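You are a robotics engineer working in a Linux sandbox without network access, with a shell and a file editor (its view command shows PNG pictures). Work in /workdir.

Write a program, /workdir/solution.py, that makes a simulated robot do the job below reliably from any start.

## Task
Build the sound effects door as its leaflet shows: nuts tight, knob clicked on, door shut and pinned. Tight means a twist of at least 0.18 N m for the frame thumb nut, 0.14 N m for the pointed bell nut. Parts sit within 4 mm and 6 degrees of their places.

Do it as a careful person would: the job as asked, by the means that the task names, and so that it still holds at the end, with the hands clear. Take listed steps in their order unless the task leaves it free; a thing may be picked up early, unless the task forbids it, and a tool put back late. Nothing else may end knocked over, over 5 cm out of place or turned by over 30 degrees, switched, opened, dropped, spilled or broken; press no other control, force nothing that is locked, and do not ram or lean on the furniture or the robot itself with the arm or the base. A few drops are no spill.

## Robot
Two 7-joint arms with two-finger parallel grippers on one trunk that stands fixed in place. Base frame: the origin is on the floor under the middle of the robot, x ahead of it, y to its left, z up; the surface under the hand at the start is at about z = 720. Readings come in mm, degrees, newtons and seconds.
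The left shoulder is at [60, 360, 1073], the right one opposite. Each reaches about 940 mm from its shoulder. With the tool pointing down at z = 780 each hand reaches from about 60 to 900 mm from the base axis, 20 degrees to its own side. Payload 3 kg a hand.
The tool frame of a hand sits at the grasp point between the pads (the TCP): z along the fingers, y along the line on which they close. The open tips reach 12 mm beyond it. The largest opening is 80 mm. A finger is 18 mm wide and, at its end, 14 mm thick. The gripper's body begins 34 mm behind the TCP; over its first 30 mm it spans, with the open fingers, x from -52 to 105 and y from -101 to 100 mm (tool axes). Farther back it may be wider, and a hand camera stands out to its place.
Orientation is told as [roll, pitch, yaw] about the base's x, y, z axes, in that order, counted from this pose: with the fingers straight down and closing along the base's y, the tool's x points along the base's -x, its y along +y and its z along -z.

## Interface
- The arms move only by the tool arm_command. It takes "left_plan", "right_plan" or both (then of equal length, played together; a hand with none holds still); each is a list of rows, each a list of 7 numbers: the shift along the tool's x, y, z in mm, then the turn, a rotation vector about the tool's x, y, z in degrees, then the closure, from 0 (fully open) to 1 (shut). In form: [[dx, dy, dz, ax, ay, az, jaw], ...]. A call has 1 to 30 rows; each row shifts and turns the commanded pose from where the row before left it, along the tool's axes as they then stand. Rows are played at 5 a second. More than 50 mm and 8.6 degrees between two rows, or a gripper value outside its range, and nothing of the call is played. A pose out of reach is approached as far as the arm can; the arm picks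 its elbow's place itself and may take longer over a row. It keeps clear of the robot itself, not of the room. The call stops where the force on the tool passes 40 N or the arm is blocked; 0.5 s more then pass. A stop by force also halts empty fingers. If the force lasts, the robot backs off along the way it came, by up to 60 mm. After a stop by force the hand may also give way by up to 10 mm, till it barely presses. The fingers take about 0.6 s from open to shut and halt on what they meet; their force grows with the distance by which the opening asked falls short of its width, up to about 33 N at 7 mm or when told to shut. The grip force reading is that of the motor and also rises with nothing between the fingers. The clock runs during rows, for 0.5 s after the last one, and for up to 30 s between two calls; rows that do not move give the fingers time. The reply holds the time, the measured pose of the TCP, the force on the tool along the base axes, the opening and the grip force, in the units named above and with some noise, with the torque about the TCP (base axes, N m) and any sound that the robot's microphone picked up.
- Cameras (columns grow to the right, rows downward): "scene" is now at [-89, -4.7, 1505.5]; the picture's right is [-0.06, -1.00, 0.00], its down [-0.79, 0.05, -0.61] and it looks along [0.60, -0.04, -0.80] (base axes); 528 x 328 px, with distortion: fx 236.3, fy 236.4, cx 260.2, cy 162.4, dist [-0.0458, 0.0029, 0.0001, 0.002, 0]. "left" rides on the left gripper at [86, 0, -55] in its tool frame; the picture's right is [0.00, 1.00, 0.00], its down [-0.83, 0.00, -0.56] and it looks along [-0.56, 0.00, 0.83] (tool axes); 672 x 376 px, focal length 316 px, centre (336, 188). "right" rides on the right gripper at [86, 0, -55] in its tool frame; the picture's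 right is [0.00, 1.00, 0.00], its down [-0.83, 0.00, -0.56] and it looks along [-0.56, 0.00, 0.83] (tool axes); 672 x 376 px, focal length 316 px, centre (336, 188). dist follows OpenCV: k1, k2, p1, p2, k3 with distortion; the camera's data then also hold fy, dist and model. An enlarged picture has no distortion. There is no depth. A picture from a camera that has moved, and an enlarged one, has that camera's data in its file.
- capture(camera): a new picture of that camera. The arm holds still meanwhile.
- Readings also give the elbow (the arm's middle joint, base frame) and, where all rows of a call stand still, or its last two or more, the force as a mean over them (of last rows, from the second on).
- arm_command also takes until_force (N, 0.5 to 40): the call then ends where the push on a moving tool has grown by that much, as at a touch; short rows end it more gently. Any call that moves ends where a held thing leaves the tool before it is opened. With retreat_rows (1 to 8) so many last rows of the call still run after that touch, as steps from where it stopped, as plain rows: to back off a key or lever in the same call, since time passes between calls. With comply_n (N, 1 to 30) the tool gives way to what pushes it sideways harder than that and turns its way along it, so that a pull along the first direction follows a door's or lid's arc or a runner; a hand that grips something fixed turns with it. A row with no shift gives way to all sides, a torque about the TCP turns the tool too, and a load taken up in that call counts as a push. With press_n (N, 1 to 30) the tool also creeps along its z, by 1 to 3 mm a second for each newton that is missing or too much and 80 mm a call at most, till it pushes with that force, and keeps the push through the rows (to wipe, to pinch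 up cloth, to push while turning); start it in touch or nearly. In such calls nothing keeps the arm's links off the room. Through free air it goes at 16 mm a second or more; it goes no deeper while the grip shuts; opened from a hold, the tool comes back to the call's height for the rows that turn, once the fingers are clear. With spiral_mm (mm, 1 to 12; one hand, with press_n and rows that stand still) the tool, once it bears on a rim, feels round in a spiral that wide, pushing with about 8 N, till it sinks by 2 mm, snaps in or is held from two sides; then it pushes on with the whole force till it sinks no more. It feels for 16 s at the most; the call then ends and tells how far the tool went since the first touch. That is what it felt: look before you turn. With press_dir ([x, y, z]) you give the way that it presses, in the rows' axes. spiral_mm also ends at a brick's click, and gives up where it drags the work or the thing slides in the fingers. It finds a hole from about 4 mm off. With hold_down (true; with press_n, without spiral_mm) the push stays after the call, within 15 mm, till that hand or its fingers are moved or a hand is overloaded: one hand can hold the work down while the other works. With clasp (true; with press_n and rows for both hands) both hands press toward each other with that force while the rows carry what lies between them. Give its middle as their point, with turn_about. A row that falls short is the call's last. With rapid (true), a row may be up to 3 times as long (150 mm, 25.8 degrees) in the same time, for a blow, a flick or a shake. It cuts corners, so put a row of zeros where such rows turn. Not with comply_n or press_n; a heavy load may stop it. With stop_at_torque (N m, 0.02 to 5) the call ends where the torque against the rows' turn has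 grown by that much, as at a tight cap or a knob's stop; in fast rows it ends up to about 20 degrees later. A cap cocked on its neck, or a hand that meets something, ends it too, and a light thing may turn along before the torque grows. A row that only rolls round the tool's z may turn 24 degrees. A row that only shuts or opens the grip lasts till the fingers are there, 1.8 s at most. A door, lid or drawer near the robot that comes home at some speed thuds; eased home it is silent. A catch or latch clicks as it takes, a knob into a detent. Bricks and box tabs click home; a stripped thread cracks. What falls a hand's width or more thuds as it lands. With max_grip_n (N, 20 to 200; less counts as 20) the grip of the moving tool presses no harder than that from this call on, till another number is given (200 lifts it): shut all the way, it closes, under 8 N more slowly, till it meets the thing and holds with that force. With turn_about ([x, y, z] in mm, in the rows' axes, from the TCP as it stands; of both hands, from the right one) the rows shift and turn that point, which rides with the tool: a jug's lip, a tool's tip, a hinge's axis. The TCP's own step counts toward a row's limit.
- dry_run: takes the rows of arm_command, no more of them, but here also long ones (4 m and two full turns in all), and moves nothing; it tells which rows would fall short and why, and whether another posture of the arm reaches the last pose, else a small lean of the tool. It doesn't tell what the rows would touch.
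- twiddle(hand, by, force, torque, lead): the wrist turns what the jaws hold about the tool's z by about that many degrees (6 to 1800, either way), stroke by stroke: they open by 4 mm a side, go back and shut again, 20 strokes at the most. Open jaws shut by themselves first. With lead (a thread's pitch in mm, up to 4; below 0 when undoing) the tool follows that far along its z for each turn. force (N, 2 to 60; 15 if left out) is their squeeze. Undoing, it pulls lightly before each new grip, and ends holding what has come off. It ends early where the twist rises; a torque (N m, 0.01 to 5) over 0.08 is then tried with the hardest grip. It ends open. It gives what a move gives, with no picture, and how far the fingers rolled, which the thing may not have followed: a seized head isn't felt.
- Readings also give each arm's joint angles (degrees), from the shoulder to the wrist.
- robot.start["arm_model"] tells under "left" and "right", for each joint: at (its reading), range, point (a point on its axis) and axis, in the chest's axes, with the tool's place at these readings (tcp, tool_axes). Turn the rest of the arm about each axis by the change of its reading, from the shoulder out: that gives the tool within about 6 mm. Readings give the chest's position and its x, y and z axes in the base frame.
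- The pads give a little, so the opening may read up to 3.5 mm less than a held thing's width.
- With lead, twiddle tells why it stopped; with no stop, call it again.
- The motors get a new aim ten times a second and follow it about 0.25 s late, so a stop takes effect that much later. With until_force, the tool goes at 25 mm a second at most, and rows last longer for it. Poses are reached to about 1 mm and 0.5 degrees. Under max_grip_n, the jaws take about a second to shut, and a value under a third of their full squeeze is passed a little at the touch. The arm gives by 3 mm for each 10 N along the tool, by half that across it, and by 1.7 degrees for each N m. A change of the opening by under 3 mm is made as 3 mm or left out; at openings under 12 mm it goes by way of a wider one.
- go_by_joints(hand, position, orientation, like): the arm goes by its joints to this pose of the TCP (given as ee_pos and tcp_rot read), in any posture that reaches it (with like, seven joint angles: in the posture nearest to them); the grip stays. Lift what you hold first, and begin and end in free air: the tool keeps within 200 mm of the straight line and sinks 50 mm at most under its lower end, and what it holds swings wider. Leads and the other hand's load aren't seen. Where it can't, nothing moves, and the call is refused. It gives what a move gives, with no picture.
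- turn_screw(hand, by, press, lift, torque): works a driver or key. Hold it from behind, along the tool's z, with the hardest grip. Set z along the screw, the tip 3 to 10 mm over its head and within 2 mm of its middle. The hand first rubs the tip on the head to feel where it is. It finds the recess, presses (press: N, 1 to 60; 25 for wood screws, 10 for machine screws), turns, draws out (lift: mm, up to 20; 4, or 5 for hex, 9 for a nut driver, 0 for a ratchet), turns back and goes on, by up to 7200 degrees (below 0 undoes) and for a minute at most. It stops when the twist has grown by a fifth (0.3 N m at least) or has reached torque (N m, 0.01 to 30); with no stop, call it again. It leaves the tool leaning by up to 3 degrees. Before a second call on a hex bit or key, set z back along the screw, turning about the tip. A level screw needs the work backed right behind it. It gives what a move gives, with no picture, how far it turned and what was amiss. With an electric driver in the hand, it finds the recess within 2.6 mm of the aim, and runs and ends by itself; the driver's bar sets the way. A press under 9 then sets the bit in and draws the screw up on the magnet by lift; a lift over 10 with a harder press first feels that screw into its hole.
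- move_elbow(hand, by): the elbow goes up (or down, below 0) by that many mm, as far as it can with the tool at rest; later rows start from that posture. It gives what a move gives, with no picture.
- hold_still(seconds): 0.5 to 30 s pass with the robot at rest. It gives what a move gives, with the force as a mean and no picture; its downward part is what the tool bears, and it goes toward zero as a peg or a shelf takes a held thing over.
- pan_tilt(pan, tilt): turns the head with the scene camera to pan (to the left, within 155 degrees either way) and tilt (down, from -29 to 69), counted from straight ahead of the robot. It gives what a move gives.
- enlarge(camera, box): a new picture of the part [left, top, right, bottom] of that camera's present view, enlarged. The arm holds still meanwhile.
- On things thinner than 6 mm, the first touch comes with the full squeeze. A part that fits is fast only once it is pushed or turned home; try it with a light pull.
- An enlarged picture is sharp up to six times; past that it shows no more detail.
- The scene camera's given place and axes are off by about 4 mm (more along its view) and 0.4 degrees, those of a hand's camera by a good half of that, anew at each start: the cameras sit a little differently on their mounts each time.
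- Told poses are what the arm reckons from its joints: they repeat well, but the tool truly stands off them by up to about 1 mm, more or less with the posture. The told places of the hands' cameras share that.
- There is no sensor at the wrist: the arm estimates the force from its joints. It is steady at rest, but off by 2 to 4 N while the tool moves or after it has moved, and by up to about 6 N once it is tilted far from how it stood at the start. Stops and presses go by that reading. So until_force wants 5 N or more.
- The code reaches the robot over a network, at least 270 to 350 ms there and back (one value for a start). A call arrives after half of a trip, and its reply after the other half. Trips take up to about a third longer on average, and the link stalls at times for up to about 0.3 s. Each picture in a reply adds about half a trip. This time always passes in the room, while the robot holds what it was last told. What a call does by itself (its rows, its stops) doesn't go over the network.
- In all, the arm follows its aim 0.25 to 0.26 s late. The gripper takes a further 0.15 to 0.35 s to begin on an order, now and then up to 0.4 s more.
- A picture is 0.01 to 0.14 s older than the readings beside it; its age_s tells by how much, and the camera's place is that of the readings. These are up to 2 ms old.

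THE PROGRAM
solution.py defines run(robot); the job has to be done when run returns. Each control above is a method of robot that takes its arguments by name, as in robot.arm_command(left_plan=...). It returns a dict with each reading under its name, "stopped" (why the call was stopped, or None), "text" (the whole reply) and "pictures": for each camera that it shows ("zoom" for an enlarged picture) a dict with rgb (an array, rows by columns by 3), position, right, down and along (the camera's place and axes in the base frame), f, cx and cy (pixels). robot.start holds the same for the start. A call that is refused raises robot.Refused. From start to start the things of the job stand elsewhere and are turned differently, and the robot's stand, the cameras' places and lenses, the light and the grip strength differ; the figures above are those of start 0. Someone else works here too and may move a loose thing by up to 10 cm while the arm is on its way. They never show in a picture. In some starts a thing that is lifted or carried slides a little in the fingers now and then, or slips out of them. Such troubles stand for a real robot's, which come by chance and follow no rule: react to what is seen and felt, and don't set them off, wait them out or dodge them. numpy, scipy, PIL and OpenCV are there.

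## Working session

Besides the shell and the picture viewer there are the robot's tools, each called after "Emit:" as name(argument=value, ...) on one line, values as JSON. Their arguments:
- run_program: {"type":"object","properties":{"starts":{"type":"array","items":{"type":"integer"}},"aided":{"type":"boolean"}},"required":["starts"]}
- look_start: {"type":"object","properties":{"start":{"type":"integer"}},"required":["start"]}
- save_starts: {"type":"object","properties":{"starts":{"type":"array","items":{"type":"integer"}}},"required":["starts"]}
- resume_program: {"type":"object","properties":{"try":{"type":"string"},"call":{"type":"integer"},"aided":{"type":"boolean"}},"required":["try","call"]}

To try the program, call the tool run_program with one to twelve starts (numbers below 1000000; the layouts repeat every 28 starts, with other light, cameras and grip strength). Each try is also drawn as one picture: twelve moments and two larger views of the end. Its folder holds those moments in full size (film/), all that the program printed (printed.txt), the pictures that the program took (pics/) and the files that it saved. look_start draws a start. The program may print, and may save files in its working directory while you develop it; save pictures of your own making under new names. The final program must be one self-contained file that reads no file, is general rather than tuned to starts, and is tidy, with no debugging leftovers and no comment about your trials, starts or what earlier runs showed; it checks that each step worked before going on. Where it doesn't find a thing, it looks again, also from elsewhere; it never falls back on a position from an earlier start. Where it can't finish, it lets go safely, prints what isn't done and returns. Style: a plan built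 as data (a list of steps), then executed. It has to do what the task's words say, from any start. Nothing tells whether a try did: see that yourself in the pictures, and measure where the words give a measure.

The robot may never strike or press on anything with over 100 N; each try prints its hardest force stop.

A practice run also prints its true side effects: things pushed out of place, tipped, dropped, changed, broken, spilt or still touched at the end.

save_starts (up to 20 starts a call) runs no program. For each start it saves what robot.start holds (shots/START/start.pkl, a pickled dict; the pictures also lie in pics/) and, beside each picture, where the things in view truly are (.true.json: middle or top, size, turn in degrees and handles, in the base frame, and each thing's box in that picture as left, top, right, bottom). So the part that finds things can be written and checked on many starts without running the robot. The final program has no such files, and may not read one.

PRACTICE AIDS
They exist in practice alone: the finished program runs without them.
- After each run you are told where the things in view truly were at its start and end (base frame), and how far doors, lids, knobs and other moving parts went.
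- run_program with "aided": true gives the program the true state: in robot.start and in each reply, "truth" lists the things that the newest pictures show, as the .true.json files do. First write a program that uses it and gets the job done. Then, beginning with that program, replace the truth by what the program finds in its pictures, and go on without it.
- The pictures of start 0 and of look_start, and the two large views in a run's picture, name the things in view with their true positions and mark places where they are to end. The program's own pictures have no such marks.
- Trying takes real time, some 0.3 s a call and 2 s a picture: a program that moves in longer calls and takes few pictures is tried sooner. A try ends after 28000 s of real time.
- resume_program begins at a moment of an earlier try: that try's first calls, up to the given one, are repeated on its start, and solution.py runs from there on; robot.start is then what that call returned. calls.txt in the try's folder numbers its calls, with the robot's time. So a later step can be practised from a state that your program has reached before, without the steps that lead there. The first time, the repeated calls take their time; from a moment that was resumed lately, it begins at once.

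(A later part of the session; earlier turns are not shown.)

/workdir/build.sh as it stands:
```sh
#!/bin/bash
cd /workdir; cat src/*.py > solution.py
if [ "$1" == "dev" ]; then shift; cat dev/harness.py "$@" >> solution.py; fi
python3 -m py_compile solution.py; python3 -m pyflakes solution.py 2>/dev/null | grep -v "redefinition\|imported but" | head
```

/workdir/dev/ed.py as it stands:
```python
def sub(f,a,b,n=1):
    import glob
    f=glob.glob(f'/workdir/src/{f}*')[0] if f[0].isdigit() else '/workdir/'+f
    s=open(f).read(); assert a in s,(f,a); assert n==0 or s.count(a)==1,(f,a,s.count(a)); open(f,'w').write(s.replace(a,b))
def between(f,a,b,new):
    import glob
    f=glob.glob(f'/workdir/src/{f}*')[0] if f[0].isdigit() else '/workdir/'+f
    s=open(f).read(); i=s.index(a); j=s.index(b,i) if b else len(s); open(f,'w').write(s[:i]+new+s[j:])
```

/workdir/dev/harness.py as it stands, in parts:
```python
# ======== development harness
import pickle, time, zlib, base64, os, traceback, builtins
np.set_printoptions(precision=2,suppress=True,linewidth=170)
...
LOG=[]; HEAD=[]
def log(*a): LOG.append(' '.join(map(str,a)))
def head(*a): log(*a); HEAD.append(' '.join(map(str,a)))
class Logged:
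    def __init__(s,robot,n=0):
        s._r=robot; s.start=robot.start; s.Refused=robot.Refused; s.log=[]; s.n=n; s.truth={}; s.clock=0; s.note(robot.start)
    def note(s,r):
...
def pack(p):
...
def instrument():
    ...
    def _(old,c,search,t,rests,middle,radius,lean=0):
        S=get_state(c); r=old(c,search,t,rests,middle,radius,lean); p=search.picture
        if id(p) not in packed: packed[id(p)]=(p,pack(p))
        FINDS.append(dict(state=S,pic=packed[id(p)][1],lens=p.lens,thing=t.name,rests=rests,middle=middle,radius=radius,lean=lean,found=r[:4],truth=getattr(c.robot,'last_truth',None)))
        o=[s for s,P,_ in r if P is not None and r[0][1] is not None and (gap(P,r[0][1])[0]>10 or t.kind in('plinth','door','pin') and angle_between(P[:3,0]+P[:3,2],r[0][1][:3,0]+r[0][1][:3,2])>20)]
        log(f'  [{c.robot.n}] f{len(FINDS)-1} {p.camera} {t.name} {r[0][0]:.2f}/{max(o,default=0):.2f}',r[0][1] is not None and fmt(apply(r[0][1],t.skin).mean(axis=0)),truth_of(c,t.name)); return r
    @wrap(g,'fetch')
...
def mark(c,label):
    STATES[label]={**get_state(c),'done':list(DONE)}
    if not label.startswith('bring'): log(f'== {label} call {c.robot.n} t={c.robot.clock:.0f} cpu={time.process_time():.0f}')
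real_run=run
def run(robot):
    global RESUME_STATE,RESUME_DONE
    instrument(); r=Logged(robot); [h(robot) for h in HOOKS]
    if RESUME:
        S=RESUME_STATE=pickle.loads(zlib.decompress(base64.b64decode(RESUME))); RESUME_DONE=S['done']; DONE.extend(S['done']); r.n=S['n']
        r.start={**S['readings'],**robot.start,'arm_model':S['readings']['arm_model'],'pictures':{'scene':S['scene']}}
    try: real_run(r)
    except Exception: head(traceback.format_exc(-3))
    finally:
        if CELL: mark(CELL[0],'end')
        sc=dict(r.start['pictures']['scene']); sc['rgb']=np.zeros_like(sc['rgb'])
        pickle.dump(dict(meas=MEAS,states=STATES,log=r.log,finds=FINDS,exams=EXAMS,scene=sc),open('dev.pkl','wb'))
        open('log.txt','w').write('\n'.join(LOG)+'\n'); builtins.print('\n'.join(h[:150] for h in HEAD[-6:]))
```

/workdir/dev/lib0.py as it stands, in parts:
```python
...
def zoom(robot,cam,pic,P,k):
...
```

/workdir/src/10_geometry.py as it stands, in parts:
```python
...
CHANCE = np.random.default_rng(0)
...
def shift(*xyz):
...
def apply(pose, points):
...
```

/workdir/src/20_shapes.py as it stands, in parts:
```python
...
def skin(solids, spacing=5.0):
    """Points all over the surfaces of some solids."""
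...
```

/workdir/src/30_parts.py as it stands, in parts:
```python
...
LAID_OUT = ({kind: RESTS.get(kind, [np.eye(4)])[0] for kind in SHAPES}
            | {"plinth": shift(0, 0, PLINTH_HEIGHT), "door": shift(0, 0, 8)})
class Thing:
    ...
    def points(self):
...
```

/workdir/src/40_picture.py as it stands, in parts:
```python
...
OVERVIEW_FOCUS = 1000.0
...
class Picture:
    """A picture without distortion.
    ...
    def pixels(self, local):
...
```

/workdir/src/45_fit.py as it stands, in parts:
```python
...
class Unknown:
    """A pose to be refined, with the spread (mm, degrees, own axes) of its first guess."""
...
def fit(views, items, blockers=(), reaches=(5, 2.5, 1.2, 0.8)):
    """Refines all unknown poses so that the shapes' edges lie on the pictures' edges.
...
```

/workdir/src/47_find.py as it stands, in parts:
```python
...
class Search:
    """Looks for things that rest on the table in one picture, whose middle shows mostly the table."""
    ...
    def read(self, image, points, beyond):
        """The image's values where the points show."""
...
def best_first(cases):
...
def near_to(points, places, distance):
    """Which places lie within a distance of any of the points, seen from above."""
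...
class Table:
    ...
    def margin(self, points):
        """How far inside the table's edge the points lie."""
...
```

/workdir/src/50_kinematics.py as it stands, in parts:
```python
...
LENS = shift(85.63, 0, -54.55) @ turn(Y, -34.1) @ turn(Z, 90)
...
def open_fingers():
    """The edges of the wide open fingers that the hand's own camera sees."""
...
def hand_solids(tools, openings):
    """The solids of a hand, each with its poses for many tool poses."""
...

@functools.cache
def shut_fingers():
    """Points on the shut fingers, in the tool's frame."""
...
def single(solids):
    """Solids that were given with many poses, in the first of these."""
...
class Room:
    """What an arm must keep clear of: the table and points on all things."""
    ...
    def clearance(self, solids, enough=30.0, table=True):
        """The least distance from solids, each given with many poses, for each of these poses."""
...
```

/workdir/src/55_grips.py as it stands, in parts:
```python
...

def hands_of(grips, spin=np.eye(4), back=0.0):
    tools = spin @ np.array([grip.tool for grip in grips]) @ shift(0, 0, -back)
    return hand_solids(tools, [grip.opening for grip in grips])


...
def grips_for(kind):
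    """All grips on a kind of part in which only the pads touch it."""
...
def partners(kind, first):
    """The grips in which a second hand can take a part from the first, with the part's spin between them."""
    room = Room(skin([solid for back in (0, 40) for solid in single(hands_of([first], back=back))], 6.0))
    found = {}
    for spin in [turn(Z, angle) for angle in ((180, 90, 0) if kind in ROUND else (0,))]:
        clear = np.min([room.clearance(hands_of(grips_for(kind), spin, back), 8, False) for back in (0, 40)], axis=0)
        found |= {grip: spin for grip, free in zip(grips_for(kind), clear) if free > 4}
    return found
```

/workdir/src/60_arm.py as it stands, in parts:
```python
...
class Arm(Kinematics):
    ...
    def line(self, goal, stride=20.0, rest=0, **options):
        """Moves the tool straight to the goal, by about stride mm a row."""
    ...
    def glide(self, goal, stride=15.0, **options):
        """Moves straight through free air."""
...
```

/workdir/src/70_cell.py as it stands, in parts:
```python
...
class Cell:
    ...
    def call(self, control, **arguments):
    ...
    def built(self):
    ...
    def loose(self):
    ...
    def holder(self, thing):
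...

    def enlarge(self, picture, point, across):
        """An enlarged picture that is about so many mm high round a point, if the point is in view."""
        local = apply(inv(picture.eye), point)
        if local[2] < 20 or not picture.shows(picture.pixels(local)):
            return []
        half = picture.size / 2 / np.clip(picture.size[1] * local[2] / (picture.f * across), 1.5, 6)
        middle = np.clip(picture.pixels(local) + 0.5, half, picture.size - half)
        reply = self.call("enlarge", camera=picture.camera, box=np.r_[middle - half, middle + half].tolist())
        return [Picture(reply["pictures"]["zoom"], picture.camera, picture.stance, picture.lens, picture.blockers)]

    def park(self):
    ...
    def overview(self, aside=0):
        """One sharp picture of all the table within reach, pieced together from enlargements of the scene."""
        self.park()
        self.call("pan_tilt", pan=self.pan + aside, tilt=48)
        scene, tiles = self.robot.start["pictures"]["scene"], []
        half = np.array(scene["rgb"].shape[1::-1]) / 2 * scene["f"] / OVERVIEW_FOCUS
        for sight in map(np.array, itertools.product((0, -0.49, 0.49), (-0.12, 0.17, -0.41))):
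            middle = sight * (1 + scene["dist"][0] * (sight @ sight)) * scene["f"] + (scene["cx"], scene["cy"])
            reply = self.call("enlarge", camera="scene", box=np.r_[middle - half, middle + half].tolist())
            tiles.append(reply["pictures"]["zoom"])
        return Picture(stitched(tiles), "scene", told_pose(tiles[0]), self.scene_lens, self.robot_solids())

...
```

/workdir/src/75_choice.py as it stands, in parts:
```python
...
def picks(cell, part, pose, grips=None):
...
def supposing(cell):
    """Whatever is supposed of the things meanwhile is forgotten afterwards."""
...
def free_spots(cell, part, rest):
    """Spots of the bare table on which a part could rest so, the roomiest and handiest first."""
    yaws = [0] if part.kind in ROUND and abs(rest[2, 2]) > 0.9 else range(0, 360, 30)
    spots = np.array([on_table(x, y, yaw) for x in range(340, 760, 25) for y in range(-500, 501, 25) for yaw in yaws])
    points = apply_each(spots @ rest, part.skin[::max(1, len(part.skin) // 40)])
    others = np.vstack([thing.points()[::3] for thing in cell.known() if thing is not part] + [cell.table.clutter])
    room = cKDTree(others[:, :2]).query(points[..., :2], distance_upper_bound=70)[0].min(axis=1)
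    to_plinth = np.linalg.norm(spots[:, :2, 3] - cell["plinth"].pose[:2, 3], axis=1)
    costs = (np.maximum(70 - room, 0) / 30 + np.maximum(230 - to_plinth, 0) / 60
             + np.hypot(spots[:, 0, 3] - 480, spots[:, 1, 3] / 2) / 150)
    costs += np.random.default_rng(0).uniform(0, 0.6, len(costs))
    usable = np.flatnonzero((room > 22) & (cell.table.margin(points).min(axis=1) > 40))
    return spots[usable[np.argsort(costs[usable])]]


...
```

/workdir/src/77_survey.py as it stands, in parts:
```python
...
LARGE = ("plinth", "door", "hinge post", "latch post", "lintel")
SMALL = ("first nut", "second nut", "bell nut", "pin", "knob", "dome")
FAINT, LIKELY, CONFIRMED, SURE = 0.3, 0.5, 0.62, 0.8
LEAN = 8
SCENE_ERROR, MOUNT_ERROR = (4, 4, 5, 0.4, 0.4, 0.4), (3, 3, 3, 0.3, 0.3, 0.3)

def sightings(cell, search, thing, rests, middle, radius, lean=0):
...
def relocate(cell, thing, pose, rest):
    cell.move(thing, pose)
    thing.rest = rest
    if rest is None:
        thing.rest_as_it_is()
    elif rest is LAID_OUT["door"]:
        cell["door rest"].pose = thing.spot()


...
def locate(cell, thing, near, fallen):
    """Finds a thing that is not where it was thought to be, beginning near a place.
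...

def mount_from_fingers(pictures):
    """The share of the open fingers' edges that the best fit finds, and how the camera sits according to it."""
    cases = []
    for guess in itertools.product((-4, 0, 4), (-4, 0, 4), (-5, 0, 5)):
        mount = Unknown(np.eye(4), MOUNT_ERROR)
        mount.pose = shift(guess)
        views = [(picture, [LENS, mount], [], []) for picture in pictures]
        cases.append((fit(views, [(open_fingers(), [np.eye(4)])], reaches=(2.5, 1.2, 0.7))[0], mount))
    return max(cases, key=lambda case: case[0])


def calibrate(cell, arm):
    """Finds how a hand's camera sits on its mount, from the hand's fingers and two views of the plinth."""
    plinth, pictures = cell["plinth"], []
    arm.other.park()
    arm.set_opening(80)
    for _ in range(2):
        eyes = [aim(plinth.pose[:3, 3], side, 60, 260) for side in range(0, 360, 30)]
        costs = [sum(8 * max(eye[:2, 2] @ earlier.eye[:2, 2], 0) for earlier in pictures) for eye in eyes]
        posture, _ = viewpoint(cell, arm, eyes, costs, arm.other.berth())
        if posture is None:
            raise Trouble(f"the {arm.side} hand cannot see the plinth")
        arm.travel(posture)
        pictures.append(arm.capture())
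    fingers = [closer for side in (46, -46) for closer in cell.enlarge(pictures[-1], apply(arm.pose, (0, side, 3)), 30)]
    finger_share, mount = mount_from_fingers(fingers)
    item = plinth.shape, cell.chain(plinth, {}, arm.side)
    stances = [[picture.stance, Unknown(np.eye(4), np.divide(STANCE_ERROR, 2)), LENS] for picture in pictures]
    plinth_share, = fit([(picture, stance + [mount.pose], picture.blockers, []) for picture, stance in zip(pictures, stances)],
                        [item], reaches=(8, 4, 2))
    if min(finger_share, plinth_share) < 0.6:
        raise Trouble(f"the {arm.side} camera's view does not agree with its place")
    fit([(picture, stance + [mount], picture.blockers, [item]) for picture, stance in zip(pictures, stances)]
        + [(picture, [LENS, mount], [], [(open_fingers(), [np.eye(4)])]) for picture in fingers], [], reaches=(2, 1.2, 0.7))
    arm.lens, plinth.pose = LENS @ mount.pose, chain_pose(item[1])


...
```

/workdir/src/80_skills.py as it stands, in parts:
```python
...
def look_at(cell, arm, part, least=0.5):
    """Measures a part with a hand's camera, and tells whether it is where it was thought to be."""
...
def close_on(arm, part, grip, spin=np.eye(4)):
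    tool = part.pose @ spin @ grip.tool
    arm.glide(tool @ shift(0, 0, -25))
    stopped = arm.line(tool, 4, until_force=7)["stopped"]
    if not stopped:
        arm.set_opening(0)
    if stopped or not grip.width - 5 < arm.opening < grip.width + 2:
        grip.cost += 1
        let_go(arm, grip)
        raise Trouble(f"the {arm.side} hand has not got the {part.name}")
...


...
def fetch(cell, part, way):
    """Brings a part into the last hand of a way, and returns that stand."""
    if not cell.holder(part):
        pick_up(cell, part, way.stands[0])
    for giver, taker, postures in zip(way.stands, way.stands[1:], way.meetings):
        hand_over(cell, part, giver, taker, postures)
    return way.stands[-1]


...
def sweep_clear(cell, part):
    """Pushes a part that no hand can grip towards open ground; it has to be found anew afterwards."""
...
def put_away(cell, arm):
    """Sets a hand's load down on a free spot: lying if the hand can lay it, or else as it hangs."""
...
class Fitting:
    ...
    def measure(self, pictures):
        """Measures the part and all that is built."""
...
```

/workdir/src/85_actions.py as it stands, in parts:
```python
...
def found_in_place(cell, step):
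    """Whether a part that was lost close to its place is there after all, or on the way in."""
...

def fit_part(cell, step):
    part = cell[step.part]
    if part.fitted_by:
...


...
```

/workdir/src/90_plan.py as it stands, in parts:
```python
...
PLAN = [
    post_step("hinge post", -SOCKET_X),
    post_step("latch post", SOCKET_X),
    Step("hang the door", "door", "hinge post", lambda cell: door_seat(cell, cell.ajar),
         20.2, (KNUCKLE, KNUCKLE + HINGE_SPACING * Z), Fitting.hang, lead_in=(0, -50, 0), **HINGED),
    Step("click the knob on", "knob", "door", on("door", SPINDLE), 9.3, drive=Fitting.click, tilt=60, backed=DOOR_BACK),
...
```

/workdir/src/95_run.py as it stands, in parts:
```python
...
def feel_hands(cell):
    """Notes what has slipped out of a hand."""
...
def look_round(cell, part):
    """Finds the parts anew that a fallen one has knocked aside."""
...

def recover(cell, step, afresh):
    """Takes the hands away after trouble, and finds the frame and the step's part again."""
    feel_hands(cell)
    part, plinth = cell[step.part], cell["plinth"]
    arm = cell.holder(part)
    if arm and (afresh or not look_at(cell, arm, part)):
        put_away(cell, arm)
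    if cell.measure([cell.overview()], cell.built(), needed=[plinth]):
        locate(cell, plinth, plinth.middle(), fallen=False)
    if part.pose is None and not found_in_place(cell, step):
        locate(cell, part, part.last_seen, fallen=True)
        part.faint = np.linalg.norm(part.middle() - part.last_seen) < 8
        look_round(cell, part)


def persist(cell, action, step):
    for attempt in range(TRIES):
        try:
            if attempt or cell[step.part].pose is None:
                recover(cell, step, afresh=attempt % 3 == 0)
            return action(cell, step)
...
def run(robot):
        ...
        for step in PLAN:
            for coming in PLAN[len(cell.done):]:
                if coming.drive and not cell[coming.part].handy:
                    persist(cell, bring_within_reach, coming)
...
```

```bash
cd /workdir && rm -rf src_bak_e && cp -r src src_bak_e && python3 - <<'E'
exec(open('/workdir/dev/ed.py').read())
sub('70','''        half = np.array(scene["rgb"].shape[1::-1]) / 2 * scene["f"] / OVERVIEW_FOCUS
''','''        size = np.array(scene["rgb"].shape[1::-1])
        half = size / 2 * scene["f"] / OVERVIEW_FOCUS
''')
sub('70','''            reply = self.call("enlarge", camera="scene", box=np.r_[middle - half, middle + half].tolist())
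            tiles.append(reply["pictures"]["zoom"])
''','''            tiles.append(self.zoom("scene", size, middle, half))
''')
sub('70','''        middle = np.clip(picture.pixels(local) + 0.5, half, picture.size - half)
        reply = self.call("enlarge", camera=picture.camera, box=np.r_[middle - half, middle + half].tolist())
        return [Picture(reply["pictures"]["zoom"], picture.camera, picture.stance, picture.lens, picture.blockers)]
''','''        data = self.zoom(picture.camera, picture.size, picture.pixels(local) + 0.5, half)
        return [Picture(data, picture.camera, picture.stance, picture.lens, picture.blockers)]
''')
sub('70','''    def enlarge(self, picture, point, across):''','''    def zoom(self, camera, size, middle, half):
        """The data of an enlargement, whose box is kept within a picture of that size."""
        middle = np.clip(middle, half + 0.01, size - half - 0.01)
        return self.call("enlarge", camera=camera, box=np.r_[middle - half, middle + half].tolist())["pictures"]["zoom"]

    def enlarge(self, picture, point, across):''')
between('77','def mount_from_fingers','def calibrate','''def mount_from_fingers(pictures):
    """The share of the open fingers' edges that the best fit finds, and how the camera sits according to it."""
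    guesses, cases = itertools.product(range(-6, 7, 2), range(-6, 7, 2), range(-12, 13, 3)), []
    for guess in sorted(guesses, key=lambda guess: np.linalg.norm(np.divide(guess, MOUNT_ERROR[:3]))):
        mount = Unknown(np.eye(4), MOUNT_ERROR)
        mount.pose = shift(guess)
        views = [(picture, [LENS, mount], [], []) for picture in pictures]
        cases.append((fit(views, [(open_fingers(), [np.eye(4)])], reaches=(2.5, 1.2, 0.7))[0], mount))
        if cases[-1][0] > 0.96:
            break
    return best_first(cases)[0]


''')
sub('77','(3, 3, 3, 0.3, 0.3, 0.3)','(3, 3, 5, 0.3, 0.3, 0.3)')
sub('77','if min(finger_share, plinth_share) < 0.6:','if finger_share < SURE or plinth_share < CONFIRMED:')
sub('77','''        costs = [sum(8 * max(eye[:2, 2] @ earlier.eye[:2, 2], 0) for earlier in pictures) for eye in eyes]
''','''        costs = [sum(8 * max(eye[:2, 2] @ earlier.eye[:2, 2], 0) for earlier in pictures) + CHANCE.uniform(0, 0.5)
                 for eye in eyes]
''')
sub('77','''    elif rest is LAID_OUT["door"]:
''','''    elif thing.kind == "door" and np.allclose(rest, LAID_OUT["door"]):
''')
sub('77','''def mount_from_fingers''','''def follow_moves(cell, overview):
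    """Follows the loose things that the head now sees in another place than before."""
    search = Search(overview)
    for thing in cell.loose():
        if thing.name in LARGE[1:] + SMALL + ("pin block",):
            found = sightings(cell, search, thing, [thing.rest], thing.middle(), 130)
            unmoved = [score for score, pose, _ in found[:-1] if np.linalg.norm(apply(pose, thing.centre) - thing.middle()) < 8]
            if found[0][0] > max(unmoved + [CONFIRMED]) + 0.12:
                relocate(cell, thing, *found[0][1:])


def mount_from_fingers''')
between('55','def hands_of','@functools.cache\ndef grips_for','''def hands_of(grips, spin=np.eye(4), back=0.0, closed=False):
    tools = spin @ np.array([grip.tool for grip in grips]) @ shift(0, 0, -back)
    return hand_solids(tools, [grip.width if closed else grip.opening for grip in grips])


''')
sub('55','''    room = Room(skin([solid for back in (0, 40) for solid in single(hands_of([first], back=back))], 6.0))
''','''    stages = (40, False), (0, False), (0, True)
    room = Room(skin([solid for stage in stages for solid in single(hands_of([first], np.eye(4), *stage))], 4.0))
''')
sub('55','''        clear = np.min([room.clearance(hands_of(grips_for(kind), spin, back), 8, False) for back in (0, 40)], axis=0)
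        found |= {grip: spin for grip, free in zip(grips_for(kind), clear) if free > 4}
''','''        clear = np.array([room.clearance(hands_of(grips_for(kind), spin, *stage), 8, False) for stage in stages]).T
        found |= {grip: spin for grip, free in zip(grips_for(kind), clear) if np.all(free > (4, 3.5, 1.9))}
''')
sub('80','''    arm.glide(tool @ shift(0, 0, -25))
    stopped = arm.line(tool, 4, until_force=7)["stopped"]
''','''    stopped = any(arm.line(goal, 4, until_force=7)["stopped"] for goal in (tool @ shift(0, 0, -25), tool))
''')
sub('75','''    costs += np.random.default_rng(0).uniform(0, 0.6, len(costs))
    usable = np.flatnonzero((room > 22) & (cell.table.margin(points).min(axis=1) > 40))
''','''    margins = cell.table.margin(points).min(axis=1)
    costs += np.maximum(110 - margins, 0) / 50 + np.random.default_rng(0).uniform(0, 0.6, len(costs))
    usable = np.flatnonzero((room > 22) & (margins > 40))
''')
sub('85','''def fit_part(cell, step):''','''def make_room(cell, part):
    """Moves a neighbour away that keeps the hands from a part, and tells whether that was done."""
    for step in PLAN[len(cell.done):]:
        other = cell[step.part]
        if other is not part and other in cell.loose() and near_to(part.points(), other.points(), 70).any():
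            with supposing(cell):
                other.pose = None
                freed = picks(cell, part, part.pose)
            if freed and persist(cell, move_to_better_spot, step):
                return True
    return False


def fit_part(cell, step):''')
sub('85','''        if not cell.holder(part):
            sweep_clear(cell, part)
''','''        if not cell.holder(part) and not make_room(cell, part):
            sweep_clear(cell, part)
''')
between('95','def recover','def persist','''def recover(cell, step, afresh):
    """Takes the hands away after trouble, and finds the frame, the step's part and what has moved."""
    feel_hands(cell)
    part, plinth = cell[step.part], cell["plinth"]
    for arm in cell.arms:
        if arm.load and (afresh or arm.load is not part or not look_at(cell, arm, part)):
            put_away(cell, arm)
    overview = cell.overview()
    if cell.measure([overview], cell.built(), needed=[plinth]):
        locate(cell, plinth, plinth.middle(), fallen=False)
    follow_moves(cell, overview)
    for thing in cell.loose():
        thing.handy = False
    if part.pose is None and not found_in_place(cell, step):
        locate(cell, part, part.last_seen, fallen=True)
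        part.faint = np.linalg.norm(part.middle() - part.last_seen) < 8
        look_round(cell, part)


''')
sub('95','''            for coming in PLAN[len(cell.done):]:
''','''            for coming in 2 * PLAN[len(cell.done):]:
''')
h=open('dev/harness.py').read()
h=h.replace("if id(p) not in packed: packed[id(p)]=(p,pack(p))","if not hasattr(p,'_packed'): p._packed=pack(p)").replace("pic=packed[id(p)][1]","pic=p._packed")
h=h.replace("def log(*a): LOG.append(' '.join(map(str,a)))","def log(*a):\n    LOG.append(' '.join(map(str,a)))\n    if LIVE: open('log.txt','a').write(LOG[-1]+'\\n')\nLIVE=[]")
h=h.replace("    instrument(); r=Logged(robot)","    LIVE.append(1); instrument(); r=Logged(robot)")
h=h.replace("cpu={time.process_time():.0f}')","cpu={time.process_time():.0f} mem={resource.getrusage(0).ru_maxrss//1000}')").replace("import pickle, time,","import resource, pickle, time,")
h=h.replace("        log(f'  [{c.robot.n}] f{len(FINDS)-1}","        if radius!=130 or r[0][1] is not None and np.linalg.norm(apply(r[0][1],t.centre)-t.middle())>8: log(f'  [{c.robot.n}] f{len(FINDS)-1}")
open('dev/harness.py','w').write(h)
E
./build.sh dev; cat dev/fake.py | head -80
```

```text
# python3 dev/fake.py 0 1 2 : kinematic dry run with perfect sight
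exec(open('/workdir/dev/lib.py').read())
import inspect as _insp, os
def callers(): 
    f=sys._getframe(); out={}
    while f: out.setdefault(f.f_code.co_name,f.f_locals); f=f.f_back
    return out
class Kin:
    class Refused(Exception): pass
    def __init__(s,n):
        s.start=start(n); s.n=0; s.clock=0; s.R={k:v for k,v in s.start.items() if k not in('pictures','truth')}; s.notes=[]
    def put(s,a,j):
        T=a.tool(j); s.R[a.side+'_ee_pos']=T[:3,3]; s.R[a.side+'_tcp_rot']=told_angles(T); s.R[a.side+'_joint angles']=a.to_reading(j)
    def reply(s,**k): s.n+=1; return {**s.R,'stopped':None,**k}
    def arm_command(s,**kw):
        C=callers(); out={}
        for a in s.cell.arms:
            rows=kw.get(a.side+'_plan')
            if not rows: continue
            T,j=a.pose,a.joints; js=[]
            for r in rows:
                T=T@from_twist(np.array(r[:6])); j2,ok=a.solve(T[None],j[None],10,0.03)
                if not ok[0]: j2,ok=a.solve(T[None],j2,40,0)
                j=j2[0]; js.append(j)
            if gap(a.tool(j),T)[0]>3: out['stopped']='out of reach %.0f'%gap(a.tool(j),T)[0]
            if 'travel' in C:
                cl=s.cell.room(a.other.solids(a.other.joints)).clearance(a.link_solids(np.array(js)),30).min()
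                if cl<8: s.notes.append(f'links {cl:.0f}')
            s.put(a,j); s.R[a.side+'_ee_pos']=T[:3,3]; s.R[a.side+'_tcp_rot']=told_angles(T); jaw=rows[-1][6]
            s.R[a.side+'_grip_width']=80*(1-jaw) if jaw<1 else C['close_on']['grip'].width-1 if 'close_on' in C else a.opening if a.load else 0
        if 'set_down' in C and 'until_force' in kw: out['stopped']='touch'
        if 'nudge' in C: out['heard']='snap'
        return s.reply(**out)
    def go_by_joints(s,hand,like,**k):
        a=[a for a in s.cell.arms if a.side==hand][0]; s.put(a,a.from_reading(like)); return s.reply()
    def twiddle(s,hand,**k):
        s.R[hand+'_grip_width']=34; return s.reply(stopped='torque asked for')
Arm.capture=lambda a:None
Cell.enlarge=lambda *a:[]
Cell.measure=lambda *a,**k:[]
Cell.overview=lambda c,*a:c.park()
def inspect(c,st,p): c[st.part].pose=st.seat(c)
STORED={}
for d in sorted(glob.glob('/workdir/runs/*/dev.pkl')):
    if int(d.split('/')[-2][:3])>=25: STORED[int(d.split('start')[1].split('/')[0])%28]=d
def find_kit(c):
    c.robot.cell=c; globals()['TRIES']=2; n=c.robot.layout; hull=True
    for name,T in true_poses(shot_things(n)).items(): c[name].pose=T
    if c['pin'].pose is None: c['pin'].pose=on_table(800,330,0)@LAID_OUT['pin']
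    f=f'/workdir/dev/tables/{n}.pkl'
    if os.path.exists(f):
        S=pickle.load(open(f,'rb')); keep={k:t.pose for k,t in c.things.items()}; set_state(c,{**S,'arms':[(0.,LENS,None,None,None)]*2})
        for k,t in c.things.items():
            t.rest=LAID_OUT[t.kind]; t.fitted_by=None
            if keep[k] is not None: t.pose=keep[k]
    else: hull_bare(c)
    if JIT:
        rng=np.random.default_rng(JIT+n)
        for t in c.known():
            if t.name not in('door','door rest'): t.pose=on_table(*(t.spot()[:2,3]+rng.normal(0,1.5,2)),azimuth(t.spot()[:3,0])+rng.normal(0,.5))@t.rest
    c.park()
JIT=int(os.environ.get('JIT',0))
_fetch=fetch
_choose=choose_ajar
def choose_ajar(c):
    _choose(c)
    if c.ajar>2: c.robot.notes.append(f'MO ajar {c.ajar}')
_watch=watch_posts
def watch_posts(c,st,s):
    r=_watch(c,st,s)
    if os.environ.get('ALL'): c.robot.notes.append(f'w{s.arm.side[0]}{len(r[0])} {r[1]:.1f}')
    return r
def fetch(c,part,way): c.robot.notes.append(('' if 'move_to_better_spot' not in callers() else 'MOVE ')+f'{part.name[:5]} {wtxt(way)}'); return _fetch(c,part,way)
def dry(n):
    r=Kin(n); r.layout=n; t=time.process_time(); g=globals(); g['print']=lambda *a:r.notes.append('!! '+' '.join(map(str,a)).replace('Trouble with the step ','')) if 'is built' not in a[0] else 0
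    try: real_run(r)
    except Exception: r.notes.append(traceback.format_exc(-2)[-600:].join(('Tr ','')))
    del g['print']; print(n,' | '.join(x for x in r.notes if os.environ.get('ALL') or x[:2] in('!!','Tr','MO') or '>' in x or x.startswith('links')),'%.0fs'%(time.process_time()-t),flush=True); return r
if __name__=='__main__':
    for n in map(int,sys.argv[1:]): dry(n)
```

```bash
cd /workdir && (OMP_NUM_THREADS=1 python3 dev/fake.py $(seq 0 2 27) > /tmp/fa.txt 2>&1 & OMP_NUM_THREADS=1 python3 dev/fake.py $(seq 1 2 27) > /tmp/fb.txt 2>&1; wait); cat /tmp/fa.txt /tmp/fb.txt | sort -n | cut -c1-330
```

```text
Still running in the background as job /tmp/bash_jobs.1000/990f4df6a605 (pid 8994).
```

```bash
cat /tmp/bash_jobs.1000/990f4df6a605/stdout
```

```text
                  ^^^^^^^^^^^
                  ^^^^^^^^^^^
    search = Search(overview)
    search = Search(overview)
    self.middle = picture.eye[:3, 3] + picture.eye[:3, 2] * (TABLE_Z - picture.eye[2, 3]) / picture.eye[2, 2]
    self.middle = picture.eye[:3, 3] + picture.eye[:3, 2] * (TABLE_Z - picture.eye[2, 3]) / picture.eye[2, 2]
  File "/workdir/src/47_find.py", line 35, in __init__
  File "/workdir/src/47_find.py", line 35, in __init__
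  File "/workdir/src/77_survey.py", line 144, in follow_moves
  File "/workdir/src/77_survey.py", line 144, in follow_moves
0 MOVE knob r0 0.2 | latch l90@45>r45@153 1.3 95s
AttributeError: 'NoneType' object has no attribute 'eye'
AttributeError: 'NoneType' object has no attribute 'eye'
1 MO ajar 105 | MOVE knob l53 4.2 | MOVE secon l14 1.1 | MOVE dome l14 1.2 | hinge l90@151>r120@-19>l45@153 2.7 | latch r90@45>l45@153 1.5 | pin r65>l20@45 2.8 179s
2 hinge l90@75>r105@150>l70@76 2.6 64s
3 MOVE pin l90 0.3 | MOVE secon l25 0.7 58s
4 MOVE pin l90 2.2 | MOVE dome l14 4.0 87s
5 MOVE pin l90 0.8 | MOVE bell  r14 1.5 92s
6 hinge l90@-17>r45@153 1.5 42s
7 MOVE pin l90 0.8 | MOVE first l14 0.5 | hinge l90@-17>r45@153 1.5 73s
8 MOVE pin r115 1.5 | MOVE secon r25 0.7 | hinge r120@-19>l70@76>r45@153 4.5 | !! 'stand the latch post in its socket': the left arm was stopped: out of reach 4. | Tr Traceback (most recent call last):
9 MOVE pin l90 1.4 81s
10 MOVE knob r0 0.3 | MOVE pin r90 2.0 | MOVE secon r14 0.8 | hinge l90@75>r45@153 1.5 | !! 'click the knob on': the left arm was stopped: out of reach 22. | Tr Traceback (most recent call last):
11 MOVE secon l0 0.3 | hinge l90@-17>r105@150>l70@76 2.7 51s
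12 hinge l105@-18>r105@150>l70@76 2.8 | latch l90@-17>r45@153 1.4 249s
13 MOVE dome l25 0.6 | MOVE bell  r35 0.8 47s
14 MOVE pin r115 0.5 | MOVE secon l14 0.4 | MOVE dome l14 0.8 | hinge l90@75>r45@153 1.5 | latch l90@-17>r45@153 1.7 70s
15 latch l90@-17>r45@153 1.5 | pin r90>l40 2.2 30s
16 MOVE knob l25 0.5 | MOVE pin l90 0.4 | hinge l90@75>r45@153 1.3 | latch r90@-17>l45@153 1.6 | pin r90>l10@45 2.0 63s
17 MOVE secon l0 0.2 | MOVE dome l14 1.2 | MOVE bell  r0 0.9 | hinge l90@75>r45@153 1.6 | latch l90@-17>r45@153 1.4 | pin r90>l40 2.0 65s
18 latch l90@-17>r45@153 1.5 47s
19 MOVE bell  r14 0.6 | hinge l90@-17>r105@150>l70@76 2.9 | latch l90@45>r45@153 1.3 | pin r90>l40 2.1 65s
20 hinge l90@75>r45@153 1.4 | latch l90@45>r45@153 1.4 46s
21 hinge l90@75>r45@153 1.4 56s
22 MOVE pin r90 1.0 | MOVE dome l35 1.5 | MOVE bell  l14 0.5 69s
23 MOVE dome l25 1.3 | MOVE bell  l0 0.3 | hinge l105@-18>r45@153 1.8 | latch l90@45>r45@153 1.3 54s
24 MOVE knob l25 0.7 | MOVE first l14 0.4 | MOVE secon l0 0.2 | pin l90>r40 2.3 70s
25 MOVE pin l115 1.9 | hinge l90@-17>r105@150>l70@76 2.8 | latch l90@45>r45@153 1.3 51s
26 MOVE pin r90 1.0 | MOVE first l14 0.6 | hinge l90@75>r45@153 1.3 | latch l105@-18>r45@153 1.4 47s
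27 MOVE first l25 1.1 | hinge l90@75>r45@153 1.5 47s
 39s
 92s
```

```bash
cd /workdir && sed -i 's/^def inspect(c,st,p)/def follow_moves(*a): pass\ndef inspect(c,st,p)/' dev/fake.py && (OMP_NUM_THREADS=1 python3 dev/fake.py 8 > /tmp/fa.txt 2>&1 & OMP_NUM_THREADS=1 python3 dev/fake.py 10 > /tmp/fb.txt 2>&1; wait); cat /tmp/fa.txt /tmp/fb.txt | cut -c1-500; ./build.sh dev
```

```text
8 MOVE pin r115 1.5 | MOVE secon r25 0.7 | hinge r120@-19>l70@76>r45@153 4.5 99s
10 MOVE knob r0 0.3 | MOVE pin r90 2.0 | MOVE secon r14 0.8 | hinge l90@75>r45@153 1.5 161s
```

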